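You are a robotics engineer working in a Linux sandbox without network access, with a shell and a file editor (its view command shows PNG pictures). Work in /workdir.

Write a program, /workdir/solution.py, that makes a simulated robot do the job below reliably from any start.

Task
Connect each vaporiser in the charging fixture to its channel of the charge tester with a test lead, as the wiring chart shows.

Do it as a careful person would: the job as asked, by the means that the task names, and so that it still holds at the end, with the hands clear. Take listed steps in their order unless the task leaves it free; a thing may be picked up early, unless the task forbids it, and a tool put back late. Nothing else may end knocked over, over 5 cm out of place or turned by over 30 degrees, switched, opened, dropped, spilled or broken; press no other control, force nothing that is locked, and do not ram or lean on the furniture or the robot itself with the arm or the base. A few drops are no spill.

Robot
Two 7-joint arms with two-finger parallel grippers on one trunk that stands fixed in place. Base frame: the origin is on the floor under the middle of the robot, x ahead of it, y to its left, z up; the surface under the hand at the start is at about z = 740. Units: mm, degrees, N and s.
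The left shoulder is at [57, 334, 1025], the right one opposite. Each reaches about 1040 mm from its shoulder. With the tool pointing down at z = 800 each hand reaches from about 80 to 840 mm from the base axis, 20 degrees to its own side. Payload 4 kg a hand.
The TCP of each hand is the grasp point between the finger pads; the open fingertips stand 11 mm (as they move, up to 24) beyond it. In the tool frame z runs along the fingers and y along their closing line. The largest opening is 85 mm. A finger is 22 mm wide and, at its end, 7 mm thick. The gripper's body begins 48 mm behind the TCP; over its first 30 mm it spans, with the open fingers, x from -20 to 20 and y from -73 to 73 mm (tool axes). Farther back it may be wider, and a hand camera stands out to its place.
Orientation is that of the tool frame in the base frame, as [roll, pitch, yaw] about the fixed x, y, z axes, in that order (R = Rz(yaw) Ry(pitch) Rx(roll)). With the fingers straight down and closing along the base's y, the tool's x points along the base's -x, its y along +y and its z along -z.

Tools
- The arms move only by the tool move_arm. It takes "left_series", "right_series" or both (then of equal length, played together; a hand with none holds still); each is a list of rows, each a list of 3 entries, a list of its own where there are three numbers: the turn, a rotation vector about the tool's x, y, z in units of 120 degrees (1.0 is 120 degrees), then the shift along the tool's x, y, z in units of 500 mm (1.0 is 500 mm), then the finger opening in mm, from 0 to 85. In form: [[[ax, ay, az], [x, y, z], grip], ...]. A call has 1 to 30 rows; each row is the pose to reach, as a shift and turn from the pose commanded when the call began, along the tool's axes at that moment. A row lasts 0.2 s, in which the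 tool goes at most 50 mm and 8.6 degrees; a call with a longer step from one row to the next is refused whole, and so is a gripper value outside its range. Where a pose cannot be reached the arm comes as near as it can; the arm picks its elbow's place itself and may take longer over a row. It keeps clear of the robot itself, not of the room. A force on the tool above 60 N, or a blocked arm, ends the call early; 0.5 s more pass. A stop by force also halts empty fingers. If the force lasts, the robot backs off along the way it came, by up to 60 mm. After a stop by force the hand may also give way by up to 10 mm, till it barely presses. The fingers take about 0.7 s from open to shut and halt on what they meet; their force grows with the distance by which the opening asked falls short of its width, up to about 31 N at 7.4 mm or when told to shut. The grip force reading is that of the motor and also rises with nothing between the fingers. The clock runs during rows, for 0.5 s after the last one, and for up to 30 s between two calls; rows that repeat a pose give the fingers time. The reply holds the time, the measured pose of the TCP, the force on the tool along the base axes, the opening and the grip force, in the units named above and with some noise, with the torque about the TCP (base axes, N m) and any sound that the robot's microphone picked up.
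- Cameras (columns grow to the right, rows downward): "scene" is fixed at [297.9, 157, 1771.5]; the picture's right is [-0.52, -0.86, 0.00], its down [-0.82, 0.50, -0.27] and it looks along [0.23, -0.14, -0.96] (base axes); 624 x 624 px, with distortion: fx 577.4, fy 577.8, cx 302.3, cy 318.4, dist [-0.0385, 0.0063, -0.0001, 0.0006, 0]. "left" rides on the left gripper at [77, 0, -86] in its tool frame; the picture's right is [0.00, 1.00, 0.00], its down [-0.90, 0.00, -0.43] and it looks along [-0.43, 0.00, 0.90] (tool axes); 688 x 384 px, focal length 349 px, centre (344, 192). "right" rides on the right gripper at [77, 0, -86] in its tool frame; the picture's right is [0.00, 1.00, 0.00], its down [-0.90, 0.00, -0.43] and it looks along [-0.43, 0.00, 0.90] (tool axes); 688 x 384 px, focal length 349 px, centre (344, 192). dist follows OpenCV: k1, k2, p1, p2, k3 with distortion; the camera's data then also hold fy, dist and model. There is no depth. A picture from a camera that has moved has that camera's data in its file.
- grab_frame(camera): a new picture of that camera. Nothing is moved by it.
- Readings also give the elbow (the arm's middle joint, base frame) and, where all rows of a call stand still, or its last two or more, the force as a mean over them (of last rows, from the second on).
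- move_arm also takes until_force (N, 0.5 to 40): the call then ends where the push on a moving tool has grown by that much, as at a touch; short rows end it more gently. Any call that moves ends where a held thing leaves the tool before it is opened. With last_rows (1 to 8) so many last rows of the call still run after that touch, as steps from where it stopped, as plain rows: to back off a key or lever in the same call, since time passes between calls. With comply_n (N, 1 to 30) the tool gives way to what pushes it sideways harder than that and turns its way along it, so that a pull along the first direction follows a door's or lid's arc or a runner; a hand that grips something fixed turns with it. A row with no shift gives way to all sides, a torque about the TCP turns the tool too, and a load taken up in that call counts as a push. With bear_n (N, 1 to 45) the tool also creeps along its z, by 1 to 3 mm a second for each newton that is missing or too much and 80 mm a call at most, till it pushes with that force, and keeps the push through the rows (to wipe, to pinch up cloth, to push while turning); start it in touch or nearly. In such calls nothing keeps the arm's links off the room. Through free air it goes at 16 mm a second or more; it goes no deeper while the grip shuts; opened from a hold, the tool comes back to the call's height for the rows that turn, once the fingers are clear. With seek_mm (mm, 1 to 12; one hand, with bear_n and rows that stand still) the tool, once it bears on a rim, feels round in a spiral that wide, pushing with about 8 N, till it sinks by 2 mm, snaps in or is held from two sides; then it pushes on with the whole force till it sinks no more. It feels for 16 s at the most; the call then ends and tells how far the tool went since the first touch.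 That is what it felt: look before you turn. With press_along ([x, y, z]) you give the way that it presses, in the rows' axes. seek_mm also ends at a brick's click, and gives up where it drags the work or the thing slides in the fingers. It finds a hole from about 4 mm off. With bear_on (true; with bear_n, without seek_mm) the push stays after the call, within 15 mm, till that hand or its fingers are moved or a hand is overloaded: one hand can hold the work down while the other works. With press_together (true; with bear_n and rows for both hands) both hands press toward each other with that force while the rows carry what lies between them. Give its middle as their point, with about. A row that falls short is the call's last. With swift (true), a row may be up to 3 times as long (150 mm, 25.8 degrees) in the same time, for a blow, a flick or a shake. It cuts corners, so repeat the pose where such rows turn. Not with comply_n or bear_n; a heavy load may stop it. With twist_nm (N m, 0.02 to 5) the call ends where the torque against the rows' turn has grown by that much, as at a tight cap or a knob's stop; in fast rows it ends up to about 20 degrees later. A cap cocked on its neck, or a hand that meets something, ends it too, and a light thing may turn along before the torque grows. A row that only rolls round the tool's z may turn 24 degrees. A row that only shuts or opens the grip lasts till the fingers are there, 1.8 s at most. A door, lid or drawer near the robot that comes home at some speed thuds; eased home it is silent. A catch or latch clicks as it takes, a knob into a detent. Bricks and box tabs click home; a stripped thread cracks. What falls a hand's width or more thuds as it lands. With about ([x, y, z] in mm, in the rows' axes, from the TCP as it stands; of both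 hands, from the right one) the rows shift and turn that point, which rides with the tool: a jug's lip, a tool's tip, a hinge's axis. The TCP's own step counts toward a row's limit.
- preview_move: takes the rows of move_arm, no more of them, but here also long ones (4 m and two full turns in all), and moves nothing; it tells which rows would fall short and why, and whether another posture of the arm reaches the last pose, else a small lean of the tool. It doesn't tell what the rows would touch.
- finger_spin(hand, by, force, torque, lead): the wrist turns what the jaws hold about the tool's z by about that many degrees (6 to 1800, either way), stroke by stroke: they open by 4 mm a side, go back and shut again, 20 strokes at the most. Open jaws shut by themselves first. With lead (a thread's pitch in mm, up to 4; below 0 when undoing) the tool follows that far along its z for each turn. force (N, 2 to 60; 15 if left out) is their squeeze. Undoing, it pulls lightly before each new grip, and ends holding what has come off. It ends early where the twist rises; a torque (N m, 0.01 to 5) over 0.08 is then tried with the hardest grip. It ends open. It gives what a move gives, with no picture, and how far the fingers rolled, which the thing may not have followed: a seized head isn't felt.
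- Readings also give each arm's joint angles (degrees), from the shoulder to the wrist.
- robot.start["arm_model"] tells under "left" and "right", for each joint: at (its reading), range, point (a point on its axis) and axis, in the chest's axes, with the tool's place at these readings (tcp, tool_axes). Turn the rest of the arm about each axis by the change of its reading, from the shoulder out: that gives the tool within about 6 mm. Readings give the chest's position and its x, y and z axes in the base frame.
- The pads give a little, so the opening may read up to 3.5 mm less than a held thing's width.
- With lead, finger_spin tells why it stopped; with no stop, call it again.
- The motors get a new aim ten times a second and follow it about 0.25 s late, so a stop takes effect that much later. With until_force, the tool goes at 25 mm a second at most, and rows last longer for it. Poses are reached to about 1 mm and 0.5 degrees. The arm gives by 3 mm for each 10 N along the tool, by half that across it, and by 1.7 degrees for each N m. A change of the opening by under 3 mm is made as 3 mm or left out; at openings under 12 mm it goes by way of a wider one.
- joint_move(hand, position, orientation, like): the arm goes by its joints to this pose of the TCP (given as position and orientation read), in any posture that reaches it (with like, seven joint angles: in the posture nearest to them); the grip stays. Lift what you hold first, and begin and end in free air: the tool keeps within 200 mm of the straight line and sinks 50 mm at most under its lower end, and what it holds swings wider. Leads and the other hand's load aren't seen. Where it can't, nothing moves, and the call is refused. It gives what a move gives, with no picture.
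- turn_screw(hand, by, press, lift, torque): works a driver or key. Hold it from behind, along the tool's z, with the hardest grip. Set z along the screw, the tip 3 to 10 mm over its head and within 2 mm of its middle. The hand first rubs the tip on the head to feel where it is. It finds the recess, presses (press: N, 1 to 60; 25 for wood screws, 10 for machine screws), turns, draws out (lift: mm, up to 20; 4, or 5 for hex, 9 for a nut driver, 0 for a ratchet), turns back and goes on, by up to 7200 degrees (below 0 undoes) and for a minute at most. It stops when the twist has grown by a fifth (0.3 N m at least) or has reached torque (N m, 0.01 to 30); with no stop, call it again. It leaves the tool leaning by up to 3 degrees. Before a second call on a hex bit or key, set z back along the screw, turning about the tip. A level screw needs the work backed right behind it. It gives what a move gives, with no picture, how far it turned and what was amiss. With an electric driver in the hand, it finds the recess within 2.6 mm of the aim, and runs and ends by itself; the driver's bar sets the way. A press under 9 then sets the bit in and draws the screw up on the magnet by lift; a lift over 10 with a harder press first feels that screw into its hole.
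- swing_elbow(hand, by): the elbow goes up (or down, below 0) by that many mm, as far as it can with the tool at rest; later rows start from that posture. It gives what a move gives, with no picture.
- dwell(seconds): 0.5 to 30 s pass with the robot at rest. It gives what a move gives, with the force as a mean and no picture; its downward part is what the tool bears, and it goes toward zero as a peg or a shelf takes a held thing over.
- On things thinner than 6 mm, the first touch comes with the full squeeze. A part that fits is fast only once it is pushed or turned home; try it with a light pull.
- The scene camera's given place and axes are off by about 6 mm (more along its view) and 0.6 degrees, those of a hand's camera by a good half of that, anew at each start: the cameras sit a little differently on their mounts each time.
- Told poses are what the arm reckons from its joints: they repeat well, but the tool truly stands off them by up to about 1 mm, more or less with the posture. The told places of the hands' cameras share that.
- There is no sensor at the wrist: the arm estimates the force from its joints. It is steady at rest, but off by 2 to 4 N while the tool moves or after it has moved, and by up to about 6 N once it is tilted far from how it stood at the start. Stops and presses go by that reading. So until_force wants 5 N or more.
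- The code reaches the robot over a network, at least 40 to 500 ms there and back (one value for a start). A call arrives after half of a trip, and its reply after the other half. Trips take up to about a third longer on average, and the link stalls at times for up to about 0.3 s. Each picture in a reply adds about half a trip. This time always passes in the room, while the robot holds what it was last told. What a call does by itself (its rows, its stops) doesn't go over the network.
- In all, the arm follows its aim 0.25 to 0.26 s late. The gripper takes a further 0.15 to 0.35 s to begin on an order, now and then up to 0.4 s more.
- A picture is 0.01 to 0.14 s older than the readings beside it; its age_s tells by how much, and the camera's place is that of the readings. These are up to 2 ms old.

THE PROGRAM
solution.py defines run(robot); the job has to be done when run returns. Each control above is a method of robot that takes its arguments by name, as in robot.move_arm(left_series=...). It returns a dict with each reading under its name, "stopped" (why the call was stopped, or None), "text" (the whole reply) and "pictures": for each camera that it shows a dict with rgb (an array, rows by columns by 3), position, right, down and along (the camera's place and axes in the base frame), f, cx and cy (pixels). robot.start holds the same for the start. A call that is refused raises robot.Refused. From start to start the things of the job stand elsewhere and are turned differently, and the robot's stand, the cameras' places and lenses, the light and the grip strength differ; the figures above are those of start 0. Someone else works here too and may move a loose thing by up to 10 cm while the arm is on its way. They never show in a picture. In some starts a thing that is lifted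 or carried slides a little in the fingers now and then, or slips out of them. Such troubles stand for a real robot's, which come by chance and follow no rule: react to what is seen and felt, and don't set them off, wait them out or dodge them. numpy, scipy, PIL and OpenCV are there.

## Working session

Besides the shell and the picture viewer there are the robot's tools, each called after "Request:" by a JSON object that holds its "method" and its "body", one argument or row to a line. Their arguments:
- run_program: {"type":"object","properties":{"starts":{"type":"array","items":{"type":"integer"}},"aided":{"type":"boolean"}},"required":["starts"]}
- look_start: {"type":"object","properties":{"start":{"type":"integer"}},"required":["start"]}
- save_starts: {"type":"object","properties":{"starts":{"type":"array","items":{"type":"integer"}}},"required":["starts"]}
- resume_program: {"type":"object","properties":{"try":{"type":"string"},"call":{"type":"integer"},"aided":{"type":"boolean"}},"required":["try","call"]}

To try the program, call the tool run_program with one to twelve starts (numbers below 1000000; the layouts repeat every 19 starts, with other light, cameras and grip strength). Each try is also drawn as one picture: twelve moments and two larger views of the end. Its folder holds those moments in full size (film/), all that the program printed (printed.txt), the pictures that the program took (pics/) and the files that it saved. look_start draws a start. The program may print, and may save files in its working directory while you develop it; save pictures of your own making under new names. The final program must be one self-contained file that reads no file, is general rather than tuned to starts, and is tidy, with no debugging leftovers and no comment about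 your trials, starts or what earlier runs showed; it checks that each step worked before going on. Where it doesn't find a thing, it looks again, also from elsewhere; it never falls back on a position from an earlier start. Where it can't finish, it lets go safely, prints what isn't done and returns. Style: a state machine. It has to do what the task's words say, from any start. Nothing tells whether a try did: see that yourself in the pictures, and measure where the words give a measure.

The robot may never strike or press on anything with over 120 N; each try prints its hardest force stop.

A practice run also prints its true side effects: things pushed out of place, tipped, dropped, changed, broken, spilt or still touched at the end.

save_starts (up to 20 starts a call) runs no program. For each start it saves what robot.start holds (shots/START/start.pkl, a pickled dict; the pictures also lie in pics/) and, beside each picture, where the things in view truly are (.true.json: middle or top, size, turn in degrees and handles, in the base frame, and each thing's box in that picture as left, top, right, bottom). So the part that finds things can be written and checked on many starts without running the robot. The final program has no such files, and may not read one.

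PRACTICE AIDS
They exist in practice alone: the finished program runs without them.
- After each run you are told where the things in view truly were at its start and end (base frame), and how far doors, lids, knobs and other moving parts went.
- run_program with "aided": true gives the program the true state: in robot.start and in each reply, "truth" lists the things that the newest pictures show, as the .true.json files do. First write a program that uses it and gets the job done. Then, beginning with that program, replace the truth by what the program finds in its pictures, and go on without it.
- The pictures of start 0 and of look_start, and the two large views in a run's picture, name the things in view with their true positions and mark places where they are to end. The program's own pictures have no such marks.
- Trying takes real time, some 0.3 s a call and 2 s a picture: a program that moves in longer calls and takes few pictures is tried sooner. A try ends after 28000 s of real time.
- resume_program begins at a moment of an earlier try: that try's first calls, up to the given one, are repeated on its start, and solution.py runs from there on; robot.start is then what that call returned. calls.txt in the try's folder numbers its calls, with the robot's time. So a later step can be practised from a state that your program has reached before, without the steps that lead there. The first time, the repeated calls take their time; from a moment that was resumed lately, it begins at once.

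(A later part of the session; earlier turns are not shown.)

```bash
cd /workdir; for r in 005_start0 006_start0 007_start14 008_start0; do echo "== $r"; cut -c1-210 runs/$r/printed.txt | head -70; done | head -210
```

```text
== 005_start0
left [580.8, 238.3, 801.3] [179.8, 0.2, 179.9] [1.4, 0.9, -1.1] [-0.15, 0.29, 0.06] 13.2 30.7 [] [([581.0, 239.0, 780.0], -90.0, 90)]
shot 0 left  0.67
left [581.7, 238.0, 801.3] [179.8, 0.2, 179.9] [1.7, 0.5, -0.9] [-0.12, 0.36, 0.11] 13.2 30.8 [] [([582.0, 238.0, 780.0], -90.0, 90)]
left [582.2, 238.8, 801.3] [179.8, 0.2, 179.9] [1.5, 0.2, -1.2] [-0.03, 0.27, 0.04] 13.2 30.8 [] [([582.0, 239.0, 780.0], -90.0, 90)]
left [583.4, 238.4, 801.2] [179.8, 0.2, 179.9] [1.4, 0.1, -1.4] [0.02, 0.3, 0.05] 12.9 30.7 [] [([584.0, 238.0, 780.0], -90.0, 90)]
left [584.7, 238.8, 801.5] [179.8, 0.2, 179.9] [1.2, -0.6, -1.1] [-0.04, 0.24, 0.0] 12.9 30.6 [] [([585.0, 239.0, 780.0], -90.0, 90)]
shot 1 left  0.67
left [585.7, 238.2, 801.2] [179.8, 0.2, 179.9] [1.0, -0.4, -1.6] [-0.06, 0.13, 0.04] 12.9 30.3 [] [([586.0, 238.0, 780.0], -90.0, 90)]
left [586.1, 238.1, 801.2] [179.8, 0.2, 180.0] [-0.8, 0.6, -1.0] [0.01, 0.16, 0.08] 12.9 31.1 [] [([586.0, 238.0, 780.0], -90.0, 90)]
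left [586.5, 238.2, 801.4] [179.8, 0.1, 179.9] [-2.0, -0.4, -0.6] [0.08, 0.17, 0.06] 12.9 30.9 [] [([587.0, 238.0, 780.0], -90.0, 90)]
left [586.7, 238.2, 801.4] [179.8, 0.0, 179.9] [-2.5, -0.2, -0.6] [0.08, 0.17, 0.07] 12.9 30.6 [] [([587.0, 238.0, 780.0], -90.0, 90)]
shot 2 left  0.68
left [587.4, 238.0, 801.3] [179.9, -0.1, 179.8] [-3.8, -0.7, 0.0] [0.15, 0.21, 0.04] 12.9 31.3 [] [([588.0, 238.0, 780.0], -90.0, 90)]
left [587.7, 237.9, 801.3] [179.8, -0.1, 179.8] [-4.4, -0.6, 0.3] [0.16, 0.21, 0.04] 12.9 30.7 [] [([588.0, 238.0, 780.0], -90.0, 90)]
left [588.2, 237.8, 801.5] [179.8, -0.2, 179.9] [-5.8, 0.2, 0.7] [0.09, 0.25, 0.05] 12.9 30.6 [] [([588.0, 238.0, 780.0], -90.0, 90)]
left [588.2, 237.8, 801.5] [179.8, -0.3, 179.8] [-6.9, -0.6, 0.9] [0.09, 0.28, 0.0] 12.9 30.7 [] [([588.0, 238.0, 780.0], -90.0, 90)]
shot 3 left  0.63
left [588.6, 237.7, 801.5] [179.8, -0.5, 179.8] [-8.7, -0.1, 1.7] [0.11, 0.28, 0.02] 12.9 31.1 [] [([589.0, 238.0, 780.0], -90.0, 89)]
left [589.1, 237.7, 801.4] [179.7, -0.5, 179.9] [-8.8, 0.6, 2.2] [0.09, 0.32, 0.02] 12.9 30.7 [] [([589.0, 238.0, 780.0], -90.0, 89)]
left [589.2, 237.7, 801.5] [179.8, -0.6, 179.8] [-11.2, 0.1, 2.7] [0.05, 0.35, 0.02] 12.9 30.6 [] [([589.0, 238.0, 780.0], -90.0, 89)]
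left [589.5, 237.7, 801.5] [179.7, -0.7, 179.8] [-12.4, 1.2, 3.5] [0.01, 0.42, 0.04] 12.9 30.9 [] [([590.0, 238.0, 780.0], -90.0, 89)]
shot 4 left  0.6
left [589.6, 237.8, 801.5] [179.8, -0.8, 179.7] [-13.8, 0.5, 3.8] [0.0, 0.43, 0.03] 12.9 31.1 [] [([590.0, 238.0, 780.0], -90.0, 89)]
left [589.6, 237.7, 801.6] [179.7, -0.9, 179.7] [-15.5, 1.2, 4.4] [0.04, 0.45, 0.03] 12.9 31.3 [] [([590.0, 238.0, 780.0], -90.0, 89)]
left [592.3, 237.9, 801.5] [179.7, -0.8, 179.7] [-12.8, 1.6, 2.3] [-0.06, 0.39, -0.03] 12.9 30.6 ['heard: snap'] [([592.0, 238.0, 780.0], -90.0, 89)]
left [593.6, 237.8, 801.4] [179.7, -0.7, 179.9] [-12.5, 2.0, 2.9] [-0.01, 0.35, 0.02] 12.9 30.9 [] [([594.0, 238.0, 780.0], -90.0, 89)]
shot 5 left  0.6
left [593.6, 237.8, 801.4] [179.7, -0.7, 179.9] [-13.4, 2.0, 3.2] [-0.02, 0.32, 0.03] 12.9 31.7 [] [([594.0, 238.0, 780.0], -90.0, 89)]
left [593.7, 237.8, 801.5] [179.7, -0.8, 179.8] [-16.2, 2.2, 3.9] [-0.02, 0.35, 0.06] 12.9 30.7 [] [([594.0, 238.0, 780.0], -90.0, 89)]
left [593.7, 237.8, 801.5] [179.6, -0.9, 179.8] [-18.1, 3.0, 4.6] [-0.03, 0.36, 0.04] 12.9 30.4 [] [([594.0, 238.0, 780.0], -90.0, 89)]
left [593.8, 237.8, 801.5] [179.6, -1.1, 179.8] [-20.7, 2.8, 5.2] [-0.03, 0.39, 0.06] 12.9 30.9 [] [([594.0, 238.0, 780.0], -90.0, 89)]
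shot 6 left  0.6
shot 7 left  0.67
left [593.8, 237.8, 801.6] [179.6, -1.1, 179.9] [0.9, 0.1, -0.5] [-0.07, 0.1, -0.05] 24.1 0.1 [] [([594.0, 238.0, 780.0], -90.0, 89)]
shot 8 left  0.82
left [603.5, 238.7, 831.2] [179.7, 0.0, 179.9] [2.1, 0.4, 0.0] [-0.17, 0.26, 0.0] 24.1 0.1 [] [([594.0, 238.0, 780.0], -90.0, 89)]
shot 9 left  0.54
right [580.9, -54.2, 800.8] [-179.9, 0.3, 180.0] [0.2, -1.0, 0.8] [0.11, -0.06, -0.08] 16.8 30.7 [] [([582.0, -54.0, 780.0], -90.0, 90)]
shot 10 right  0.5
right [581.7, -53.4, 800.5] [-179.9, 0.3, 180.0] [1.3, 0.4, 1.3] [-0.05, 0.02, 0.0] 16.8 30.7 [] [([583.0, -53.0, 780.0], -90.0, 90)]
right [583.1, -54.2, 800.5] [-179.9, 0.3, 180.0] [0.1, -1.8, 0.9] [0.28, -0.09, -0.11] 16.8 30.8 [] [([584.0, -54.0, 780.0], -90.0, 90)]
right [583.9, -53.5, 800.3] [-179.9, 0.2, 180.0] [-1.3, -1.0, 2.1] [0.17, -0.16, -0.04] 16.8 30.4 [] [([585.0, -53.0, 780.0], -90.0, 90)]
right [584.0, -53.5, 800.3] [-179.9, 0.2, 180.0] [-1.5, -0.8, 1.9] [0.21, -0.19, -0.03] 16.8 30.8 [] [([585.0, -53.0, 780.0], -90.0, 90)]
shot 11 right  0.54
right [584.8, -53.7, 800.5] [-179.8, 0.1, 180.0] [-3.6, -2.0, 2.8] [0.23, -0.23, -0.03] 16.8 30.3 [] [([586.0, -53.0, 780.0], -90.0, 90)]
right [585.2, -53.7, 800.6] [-179.8, 0.0, 180.0] [-4.0, -1.5, 2.2] [0.2, -0.17, -0.03] 16.8 30.6 [] [([586.0, -53.0, 780.0], -90.0, 90)]
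right [585.4, -53.7, 800.5] [-179.8, 0.0, 180.0] [-4.6, -1.6, 2.3] [0.2, -0.22, -0.03] 16.8 30.8 [] [([586.0, -53.0, 780.0], -90.0, 90)]
right [586.2, -53.5, 800.6] [-179.8, -0.1, -180.0] [-5.9, -2.6, 1.9] [0.23, -0.2, -0.08] 16.8 30.7 [] [([587.0, -53.0, 780.0], -90.0, 90)]
shot 12 right  0.55
right [586.3, -53.5, 800.6] [-179.7, -0.2, -180.0] [-7.1, -3.0, 2.2] [0.22, -0.18, -0.07] 16.8 30.5 [] [([587.0, -53.0, 780.0], -90.0, 90)]
right [586.6, -53.4, 800.7] [-179.8, -0.3, -179.9] [-7.8, -2.6, 2.4] [0.23, -0.06, -0.05] 16.8 30.7 [] [([587.0, -53.0, 780.0], -90.0, 90)]
right [587.3, -53.4, 800.9] [-179.7, -0.4, -179.9] [-10.5, -3.5, 3.0] [0.19, -0.24, -0.02] 16.8 31.3 [] [([588.0, -53.0, 780.0], -90.0, 90)]
right [587.4, -53.4, 800.9] [-179.7, -0.4, -179.9] [-11.8, -3.9, 3.4] [0.2, -0.23, -0.02] 16.8 30.7 [] [([588.0, -53.0, 780.0], -90.0, 90)]
shot 13 right  0.53
right [587.7, -53.4, 801.0] [-179.7, -0.5, -179.9] [-12.4, -2.9, 3.6] [0.08, -0.21, -0.04] 16.8 30.3 [] [([589.0, -53.0, 780.0], -90.0, 89)]
right [587.8, -53.4, 801.0] [-179.7, -0.5, -179.9] [-13.0, -2.9, 3.8] [0.06, -0.22, -0.06] 16.8 30.8 [] [([589.0, -53.0, 780.0], -90.0, 89)]
right [588.4, -53.4, 800.9] [-179.7, -0.7, -179.9] [-15.1, -4.7, 4.2] [0.21, -0.24, -0.02] 16.8 31.2 [] [([589.0, -53.0, 780.0], -90.0, 89)]
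right [588.5, -53.4, 801.0] [-179.7, -0.8, -179.9] [-17.1, -4.5, 4.6] [0.2, -0.22, -0.02] 16.8 30.4 [] [([589.0, -53.0, 780.0], -90.0, 89)]
shot 14 right  0.69
right [588.6, -53.4, 801.0] [-179.6, -0.9, -179.9] [-18.3, -5.6, 5.1] [0.16, -0.21, -0.06] 16.8 30.4 [] [([589.0, -53.0, 780.0], -90.0, 89)]
right [591.5, -53.2, 800.7] [-179.7, -0.7, -179.9] [-14.0, -2.9, 3.7] [0.02, -0.23, 0.01] 16.8 31.3 [] [([592.0, -53.0, 780.0], -90.0, 89)]
right [592.8, -53.1, 800.6] [-179.7, -0.3, 179.9] [-14.4, -3.8, 6.8] [-0.06, 0.07, -0.01] 16.8 30.9 ['heard: snap'] [([594.0, -53.0, 780.0], -90.0, 90)]
right [592.9, -53.1, 800.6] [-179.7, -0.1, 179.9] [-13.9, -4.7, 4.8] [0.12, -0.08, -0.16] 16.8 30.6 [] [([594.0, -53.0, 780.0], -90.0, 90)]
shot 15 right  0.55
right [592.9, -53.2, 800.5] [-179.8, 0.0, 179.9] [-18.0, -5.0, 4.4] [0.31, -0.87, -0.41] 16.8 31.0 [] [([594.0, -53.0, 780.0], -90.0, 90)]
right [592.9, -53.1, 800.5] [-179.7, -0.1, 179.9] [-22.4, -6.2, 10.0] [-0.22, -1.13, 0.06] 16.8 30.9 [] [([594.0, -53.0, 780.0], -90.0, 90)]
right [592.9, -53.1, 800.5] [-179.7, -0.1, 179.9] [-25.9, -4.6, 8.9] [-0.21, -1.42, -0.67] 16.8 30.4 [] [([594.0, -53.0, 780.0], -90.0, 90)]
right [592.9, -53.1, 800.5] [-179.6, 0.0, 179.9] [-21.2, -4.5, 6.3] [-0.34, 0.02, -0.28] 16.8 30.8 [] [([594.0, -53.0, 780.0], -90.0, 90)]
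shot 16 right  0.57
shot 17 right  0.62
== 006_start0
left [581.6, 238.0, 801.5] [179.8, 0.2, 179.9] [1.5, 0.0, -0.8] [-0.01, 0.33, 0.02] 13.2 30.4 [] [([582.0, 238.0, 780.0], -90.0, 90)] 28.0
offset 0 0
left [593.7, 237.8, 801.3] [179.8, -0.7, 179.7] [-0.8, -1.2, -0.9] [0.04, 0.24, 0.02] 12.9 30.8 ['heard: snap', 'stopped in row 13 (left hand): the force on the tool changed'] [([594.0, 238.0, 780.0], -90.0, 90
dict_keys(['stopped', 'text', 'clock', 'left_position', 'left_orientation', 'left_wrist_force', 'left_torque', 'left_gripper_width', 'left_grasp_force', 'left_joint angles', 'left_elbow', 'right_position', 'rig
chest position: [-0.0, -0.0, 1024.7]
chest axes: [[1.0, -0.0001, 0.0], [0.0001, 1.0, 0.0], [0.0, 0.0, 1.0]]
heard: snap
stopped in row 13 (left hand): the force on the tool changed by as much as was asked; the commanded pose now lies on the row's line, as far along as the tool got
left [593.5, 237.8, 801.1] [179.7, -0.1, 179.7] [-1.3, -2.6, -0.8] [0.0, 0.18, 0.04] 12.9 30.9 [] [([594.0, 238.0, 780.0], -90.0, 90)] 32.6
left [564.2, 238.3, 801.5] [179.6, 0.0, 179.8] [1.9, 0.5, -0.1] [-0.06, 0.26, -0.01] 12.9 30.3 ['heard: pop'] [([564.0, 238.0, 780.0], -90.0, 90)] 35.3
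left [580.6, 238.6, 801.2] [179.6, 0.0, 179.7] [1.3, -0.3, 0.2] [0.14, 0.09, -0.06] 12.9 31.0 [] [([581.0, 239.0, 780.0], -90.0, 90)] 37.5
offset 1.5 0
left [593.7, 237.9, 801.5] [179.4, -0.7, 179.7] [-2.2, -1.5, -0.3] [0.05, -0.05, -0.01] 13.2 30.9 ['heard: snap', 'stopped in row 13 (left hand): the force on the tool changed'] [([594.0, 238.0, 780.0], -90.0, 
dict_keys(['stopped', 'text', 'clock', 'left_position', 'left_orientation', 'left_wrist_force', 'left_torque', 'left_gripper_width', 'left_grasp_force', 'left_joint angles', 'left_elbow', 'right_position', 'rig
chest position: [-0.0, -0.0, 1024.7]
chest axes: [[1.0, 0.0, 0.0], [0.0, 1.0, 0.0], [0.0, 0.0, 1.0]]
heard: snap
stopped in row 13 (left hand): the force on the tool changed by as much as was asked; the commanded pose now lies on the row's line, as far along as the tool got
left [593.6, 238.0, 801.4] [179.8, -0.4, 179.6] [-2.3, -2.0, -1.1] [0.0, -0.01, 0.01] 12.9 31.0 [] [([594.0, 238.0, 780.0], -90.0, 90)] 42.1
left [564.9, 239.4, 801.5] [179.7, 0.0, 179.7] [1.7, -0.7, 1.1] [0.04, 0.18, -0.02] 12.9 30.9 ['heard: pop'] [([565.0, 239.0, 780.0], -90.0, 90)] 44.9
left [580.6, 235.9, 801.5] [179.7, 0.0, 179.8] [1.4, 0.1, -0.2] [-0.02, 0.27, -0.02] 12.9 30.9 [] [([581.0, 236.0, 780.0], -90.0, 90)] 47.0
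offset -1.5 0
left [587.8, 235.6, 801.1] [179.6, -1.7, 179.4] [1.2, -0.7, -1.6] [-0.03, 0.28, -0.03] 12.9 31.0 ['stopped in row 11 (left hand): the force on the tool changed'] [([587.0, 235.0, 780.0], -91.0, 89)] 50.0
left [587.9, 236.1, 800.9] [179.6, -1.8, 179.4] [-0.2, -1.0, -1.5] [-0.07, 0.28, -0.05] 12.9 30.7 [] [([587.0, 236.0, 780.0], -91.0, 89)] 51.1
left [558.5, 236.0, 800.8] [179.6, -1.7, 179.4] [1.7, 0.2, -1.3] [0.01, 0.19, -0.05] 12.9 30.8 [] [([558.0, 236.0, 780.0], -91.0, 89)] 53.9
left [581.4, 238.2, 803.0] [179.6, -1.7, 179.4] [0.9, -0.4, -0.5] [0.04, 0.13, -0.06] 12.9 30.3 [] [([581.0, 238.0, 782.0], -91.0, 89)] 56.1
offset 0 1.5
left [594.6, 237.8, 802.7] [179.3, -3.3, 179.3] [0.3, 0.8, -1.1] [-0.17, 0.08, 0.12] 13.2 30.8 ['heard: snap', 'stopped in row 13 (left hand): the force on the tool changed'] [([593.0, 238.0, 781.0], -91.0, 85)
dict_keys(['stopped', 'text', 'clock', 'left_position', 'left_orientation', 'left_wrist_force', 'left_torque', 'left_gripper_width', 'left_grasp_force', 'left_joint angles', 'left_elbow', 'right_position', 'rig
chest position: [-0.0, -0.0, 1024.7]
chest axes: [[1.0, 0.0, 0.0], [0.0, 1.0, 0.0], [0.0, 0.0, 1.0]]
heard: snap
stopped in row 13 (left hand): the force on the tool changed by as much as was asked; the commanded pose now lies on the row's line, as far along as the tool got
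left [594.6, 237.8, 802.7] [179.3, -3.4, 179.3] [0.6, 1.1, -1.2] [-0.19, 0.07, 0.11] 13.2 30.7 [] [([593.0, 238.0, 781.0], -91.0, 85)] 60.8
left [565.5, 237.7, 802.4] [179.3, -3.4, 179.3] [0.9, -0.1, -0.6] [0.03, 0.07, -0.01] 12.9 30.9 ['heard: pop'] [([564.0, 238.0, 781.0], -91.0, 85)] 63.5
left [581.8, 237.2, 799.9] [179.3, -3.4, 179.3] [1.5, 0.4, -0.9] [-0.09, 0.22, -0.03] 12.9 30.5 [] [([580.0, 237.0, 779.0], -91.0, 85)] 65.7
offset 0 -1.5
left [589.2, 237.0, 799.4] [179.0, -5.3, 179.1] [1.1, 0.0, -0.5] [-0.08, 0.26, -0.07] 12.9 30.9 ['stopped in row 12 (left hand): the force on the tool changed'] [([587.0, 237.0, 778.0], -91.0, 83)] 68.8
left [589.2, 237.1, 799.8] [179.0, -5.2, 179.1] [1.2, 0.0, -0.3] [-0.07, 0.23, -0.07] 12.9 30.4 [] [([587.0, 237.0, 779.0], -91.0, 83)] 69.9
left [560.3, 237.3, 799.5] [179.0, -5.2, 179.2] [1.1, -0.1, 0.3] [0.05, 0.13, -0.04] 12.9 30.6 [] [([558.0, 238.0, 778.0], -91.0, 83)] 72.6
left [581.2, 240.5, 801.0] [179.0, -5.2, 179.1] [1.1, 1.0, -0.1] [-0.22, 0.13, 0.01] 12.9 31.0 [] [([579.0, 241.0, 780.0], -91.0, 83)] 74.8
offset 2.5 0
left [590.1, 239.5, 801.6] [178.7, -7.1, 179.1] [0.3, -0.3, -0.8] [0.03, 0.06, 0.02] 12.9 31.1 ['stopped in row 12 (left hand): the force on the tool changed'] [([587.0, 240.0, 781.0], -91.0, 82)] 77.9
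left [590.1, 239.7, 801.6] [178.7, -7.1, 179.1] [0.4, 0.0, -0.2] [0.05, 0.01, 0.03] 12.9 31.1 [] [([587.0, 240.0, 781.0], -91.0, 82)] 79.0
left [560.6, 239.9, 801.6] [178.7, -7.1, 179.1] [2.6, 0.5, -1.0] [-0.05, 0.33, -0.05] 12.9 30.9 [] [([558.0, 240.0, 780.0], -91.0, 82)] 81.7
left [581.2, 237.4, 803.5] [178.7, -7.1, 179.1] [1.3, -0.9, -0.6] [0.16, 0.16, 0.06] 12.9 30.9 [] [([579.0, 238.0, 782.0], -91.0, 81)] 83.9
offset 0 2.5
left [593.1, 237.5, 804.4] [178.6, -8.9, 179.0] [0.5, -0.4, -1.3] [0.09, 0.16, 0.04] 12.9 31.2 ['stopped in row 13 (left hand): the force on the tool changed'] [([590.0, 238.0, 783.0], -91.0, 80)] 87.3
left [593.1, 237.5, 804.4] [178.6, -8.9, 179.0] [0.6, -0.4, -1.4] [0.1, 0.15, 0.02] 12.9 31.4 [] [([590.0, 238.0, 783.0], -91.0, 80)] 88.4
left [563.6, 237.7, 804.6] [178.5, -8.9, 178.9] [1.9, 0.4, 0.6] [-0.04, 0.16, 0.02] 12.9 31.1 [] [([561.0, 238.0, 783.0], -91.0, 80)] 91.1
left [581.3, 237.2, 799.2] [178.5, -9.0, 178.9] [1.4, -0.2, -0.4] [-0.04, 0.21, -0.05] 12.9 30.9 [] [([578.0, 238.0, 778.0], -91.0, 80)] 93.3
offset 0 -2.5
left [591.5, 237.4, 798.8] [178.2, -10.9, 178.7] [-0.2, -1.1, 0.1] [0.01, 0.11, -0.06] 12.9 31.1 ['stopped in row 13 (left hand): the force on the tool changed'] [([588.0, 238.0, 778.0], -91.0, 78)] 96.5
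left [591.5, 237.4, 798.8] [178.2, -10.9, 178.8] [0.1, -0.8, 0.2] [-0.01, 0.06, -0.03] 12.9 30.5 [] [([588.0, 238.0, 778.0], -91.0, 78)] 97.7
left [562.0, 237.8, 798.9] [178.2, -10.9, 178.8] [2.1, -0.6, -0.8] [0.03, 0.31, -0.01] 12.9 30.3 [] [([558.0, 239.0, 778.0], -91.0, 78)] 100.3
left [581.2, 241.0, 801.0] [178.2, -11.0, 178.8] [0.2, 0.1, -0.9] [-0.14, 0.07, 0.04] 12.9 31.3 [] [([577.0, 242.0, 780.0], -91.0, 78)] 102.5
offset 3.5 0
left [592.6, 240.4, 801.3] [178.0, -13.2, 178.6] [1.7, 0.4, -0.3] [-0.25, 0.3, 0.06] 13.2 31.3 ['stopped in row 13 (left hand): the force on the tool changed'] [([588.0, 241.0, 781.0], -92.0, 75)] 106.0
left [592.6, 240.5, 801.7] [177.9, -13.2, 178.7] [1.8, 0.2, -0.4] [-0.2, 0.3, 0.04] 13.2 30.6 [] [([588.0, 241.0, 781.0], -92.0, 75)] 107.1
left [563.2, 240.7, 801.9] [177.9, -13.2, 178.7] [3.4, -0.1, 0.8] [-0.02, 0.46, 0.03] 12.9 30.5 [] [([558.0, 242.0, 781.0], -92.0, 75)] 109.8
right [578.6, -53.3, 800.8] [-179.9, 0.3, 180.0] [-0.2, -2.9, 0.8] [0.31, -0.14, 0.02] 16.8 30.8 [] [([580.0, -53.0, 780.0], -90.0, 90)] 112.0
offset 0 0
right [592.8, -53.3, 800.7] [-179.6, -0.2, 179.9] [-2.3, -1.2, 3.0] [-0.09, -0.36, -0.03] 16.8 30.6 ['heard: snap', 'stopped in row 13 (right hand): the force on the tool change'] [([594.0, -53.0, 780.0], -90.0
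dict_keys(['stopped', 'text', 'clock', 'left_position', 'left_orientation', 'left_wrist_force', 'left_torque', 'left_gripper_width', 'left_grasp_force', 'left_joint angles', 'left_elbow', 'right_position', 'rig
chest position: [-0.0, -0.0, 1024.7]
chest axes: [[1.0, 0.0, 0.0], [0.0, 1.0, 0.0], [0.0, 0.0, 1.0]]
heard: snap
stopped in row 13 (right hand): the force on the tool changed by as much as was asked; the commanded pose now lies on the row's line, as far along as the tool got
right [592.7, -53.5, 800.6] [180.0, 0.1, 179.8] [-1.5, -1.2, 1.5] [0.0, -0.24, 0.0] 16.8 30.3 [] [([594.0, -53.0, 780.0], -90.0, 90)] 116.8
right [563.1, -53.9, 800.9] [180.0, 0.1, 179.8] [1.4, -0.4, 0.0] [0.22, 0.09, 0.0] 16.8 30.5 ['heard: pop'] [([564.0, -53.0, 780.0], -90.0, 90)] 119.5
== 007_start14
move 8 2.05 [] None 3.0
    left [624.9 294.  829.8] [-0.1  0.  -0.2] [-0.2  0.1  0. ] [-1.6, -1.7, -0.2] 0.0 29.0 [-8.8, 49.1, -23.2, 76.7, 20.2, 58.3, 162.2]
    right [ 618.  -165.1  830.3] [ 0.  -0.1  0.3] [-0.1  0.  -0.1] [-0.1, -1.9, 1.7] 0.0 29.3 [-0.6, 53.6, -35.0, 72.3, 31.2, 63.5, 142.7]
shot 0 left  0.43
shot 1 right  0.46
move 3 1.01 [] None 4.4
    left [624.9 294.  777.8] [-0.1  0.  -0.2] [ 0.2 -0.1  0. ] [-1.6, -1.2, -1.6] 0.0 29.1 [-7.4, 53.0, -20.7, 79.0, 21.3, 51.7, 161.1]
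    right [ 618.1 -164.6  780. ] [0.1 0.4 1. ] [-0.1  0.  -0.1] [1.0, -0.4, 1.6] 0.0 29.7 [0.1, 57.5, -33.3, 74.3, 33.3, 57.9, 141.1]
left [625.5, 294.6, 772.1] [179.8, 0.1, -180.0] [-1.2, -0.3, -0.4] [-0.06, -0.22, -0.07] 0.0 29.4 ['stopped in row 8 (left hand): the force on the tool changed '] [] 6.6
shot 2 left  0.8
left [625.6, 294.6, 772.0] [179.8, 0.2, -180.0] [-1.5, -0.2, 2.0] [-0.07, -0.21, -0.07] 0.0 26.9 [] [] 7.8
left [616.4, 293.9, 772.0] [179.9, 0.3, -180.0] [0.3, 0.2, 1.8] [-0.17, -0.16, 0.01] 0.0 26.9 [] [] 9.0
([629.0, 294.0, 744.0], -1.0, 90)
left [605.2, 294.4, 770.8] [179.9, 0.2, -180.0] [0.0, -0.6, -0.5] [0.0, -0.01, -0.03] 0.0 29.2 [] [] 10.3
([628.0, 294.0, 744.0], 0.0, 90)
left [595.1, 294.1, 770.4] [179.9, 0.2, -180.0] [-0.5, -1.3, -0.3] [0.08, -0.13, 0.02] 0.0 28.7 [] [] 11.7
([628.0, 294.0, 744.0], 0.0, 90)
left [585.7, 294.1, 770.7] [179.8, 0.2, -180.0] [-0.6, -0.4, -1.4] [0.09, -0.13, -0.07] 0.0 29.0 [] [] 13.0
([628.0, 294.0, 744.0], 0.0, 90)
shot 3 left  0.45
left [585.7, 294.5, 810.5] [179.9, 0.2, -180.0] [-1.1, -1.4, -1.5] [0.15, -0.2, -0.05] 0.0 29.1 [] [] 14.5
shot 4 left  0.41
right [617.9, -165.1, 772.9] [-179.9, 0.0, 179.9] [0.4, -1.2, 1.4] [0.23, 0.02, 0.14] 0.0 27.4 ['stopped in row 8 (right hand): the force on the tool changed'] [] 16.9
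shot 5 right  0.55
right [618.0, -165.0, 772.8] [-179.9, 0.0, 179.9] [0.1, -1.3, 3.7] [0.24, -0.02, 0.12] 0.0 26.9 [] [] 18.1
right [607.7, -165.3, 773.0] [-179.9, 0.1, 179.9] [3.3, -1.4, 3.2] [0.33, 0.18, 0.06] 0.0 26.9 [] [] 19.3
([620.0, -165.0, 744.0], 179.0, 90)
right [595.3, -165.5, 772.0] [-179.8, -0.2, 179.9] [1.8, -1.5, 3.5] [0.33, 0.55, 0.09] 0.0 29.6 [] [] 20.6
([613.0, -165.0, 750.0], 179.0, 90)
right [588.2, -165.1, 770.7] [-179.9, -0.1, 179.9] [2.0, -1.5, 0.9] [0.28, 0.31, 0.09] 0.0 29.7 [] [] 22.8
([621.0, -166.0, 744.0], 179.0, 90)
right [577.5, -165.1, 770.5] [-179.9, 0.0, 179.9] [2.8, -0.9, 1.8] [0.21, 0.19, 0.03] 0.0 29.7 [] [] 24.1
([621.0, -166.0, 744.0], 179.0, 90)
shot 6 right  0.41
right [577.6, -165.0, 811.2] [-179.9, 0.0, 179.9] [-0.3, -1.2, 1.7] [0.24, -0.16, 0.08] 0.0 29.4 [] [] 25.6
shot 7 right  0.4
[([389.0, 181.0, 744.0], 11.0, 90), ([461.0, 271.0, 744.0], -9.0, 90), ([613.0, 213.0, 744.0], -7.0, 90), ([551.0, 267.0, 744.0], -4.0, 90), ([628.0, 294.0, 744.0], 0.0, 90)] [([472.0, -269.0, 744.0], -170.0, 9
move 2 1.13 [] None 27.5
    left [627.7 292.2 867.6] [-0.3 -0.3 -0.4] [-0.2 -0.   0. ] [-1.7, -0.1, -0.4] 22.1 0.1 [-8.9, 46.7, -24.3, 73.7, 19.3, 63.5, 162.8]
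    right [ 620.9 -161.9  867.2] [-0.17  0.1  -0.8 ] [-0.1  0.1 -0.1] [-0.1, -1.8, 1.2] 26.0 0.1 [-0.4, 51.6, -36.4, 69.0, 30.0, 68.6, 143.7]
move 12 1.93 [] None 30.6
    left [628.4 292.8 869.3] [0.4 0.3 1.3] [-0.   0.   0.2] [-0.2, -1.7, -0.2] 22.1 0.0 [2.9, 44.1, -1.2, 74.1, 1.0, 61.8, 85.6]
    right [ 621.  -161.4  867.9] [-0.07  0.6  -0.1 ] [-0.1 -0.1 -0.2] [1.2, -2.3, 1.2] 26.0 0.0 [9.2, 47.3, -15.2, 69.6, 12.4, 64.6, 63.9]
move 5 1.56 [] None 32.9
    left [627.5 292.6 777.7] [-0.5  0.1 -0.3] [0. 0. 0.] [-0.3, 0.0, -0.8] 22.1 0.1 [2.7, 51.4, -1.7, 78.5, 1.7, 50.2, 85.2]
    right [ 624.3 -162.1  804.2] [ 3.23 -0.1  26.2 ] [ 0.64 -4.11  0.17] [-16.9, -7.5, 41.7] 24.7 0.0 [9.3, 49.9, -13.9, 77.9, 14.8, 49.9, 62.0]
move 1 0.88 [] stopped in row 2 (right hand): the force on the tool passed its limit at 73 N (the readings are from after the stop); the commanded pose is now the measured one 33.8
    left [628.8 292.9 775.7] [0.8 0.4 7.7] [ 0.  -0.1  0. ] [-1.3, -0.7, 0.7] 22.1 0.0 [2.7, 51.5, -1.8, 78.6, 1.8, 49.8, 85.1]
    right [ 624.1 -161.3  804.4] [ 3.03  0.7  36.4 ] [ 0.73 -4.51  0.17] [-4.4, -1.1, 4.6] 25.5 0.1 [9.3, 49.6, -13.9, 78.6, 14.9, 49.1, 61.7]
move 1 1.14 [] stopped in row 3 (right hand): the force on the tool passed its limit at 60 N (the readings are from after the stop); the commanded pose is now the measured one 35.0
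    left [631.2 292.8 774.2] [3.2 0.3 6.2] [-0.1 -1.1  0.1] [-0.4, -0.7, -1.3] 0.0 29.9 [2.5, 51.3, -1.9, 79.4, 1.9, 48.2, 85.0]
    right [ 635.4 -161.   804.4] [14.33  1.   36.4 ] [ 0.92 -4.22 -0.24] [-5.2, -1.6, 5.8] 0.0 0.1 [9.0, 50.9, -14.2, 75.6, 14.7, 51.0, 62.2]
shot 8 left  0.48
shot 9 right  0.5
move 4 1.68 [] None 37.5
    left [607.3 287.7 828. ] [-0.7  0.2  0. ] [-0.1  0.1  0.2] [-0.6, 0.2, -0.9] 0.0 29.8 [2.8, 44.8, -2.4, 81.6, 2.0, 53.7, 84.1]
    right [ 603.  -157.5  828.2] [ 1.93 -0.5   0.2 ] [-0.1  0.2  0.2] [1.6, -2.6, -0.7] 0.0 0.1 [9.4, 48.5, -15.4, 75.8, 13.7, 57.8, 63.0]
shot 10 left  0.48
shot 11 right  0.43
shot 12 scene  0.67
left [606.7, 289.8, 828.1] [179.9, -0.1, -89.8] [-1.2, -0.4, -0.2] [0.08, -0.29, 0.01] 0.0 29.2 ['stops so far: 2, the hardest at 73 N'] [] 39.2
       [1.7, -2.7, -0.7] 447.31531384471964
left [606.8, 292.6, 828.1] [179.9, -0.1, -89.8] [-1.4, 0.5, -0.5] [-0.05, -0.31, -0.03] 0.0 29.9 ['stops so far: 2, the hardest at 73 N'] [] 40.4
       [1.6, -2.6, -0.7] 450.1169070363832
left [606.6, 295.3, 828.4] [179.9, -0.1, -89.8] [-1.8, -0.6, 0.2] [-0.04, -0.39, 0.01] 0.0 29.8 ['stops so far: 2, the hardest at 73 N'] [] 41.6
       [1.6, -2.6, -0.7] 452.71435806698247
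left [607.3, 297.3, 828.2] [179.9, -0.1, -89.8] [-0.8, -1.5, 0.3] [0.1, -0.2, 0.07] 0.0 30.0 ['stops so far: 2, the hardest at 73 N'] [] 42.8
```

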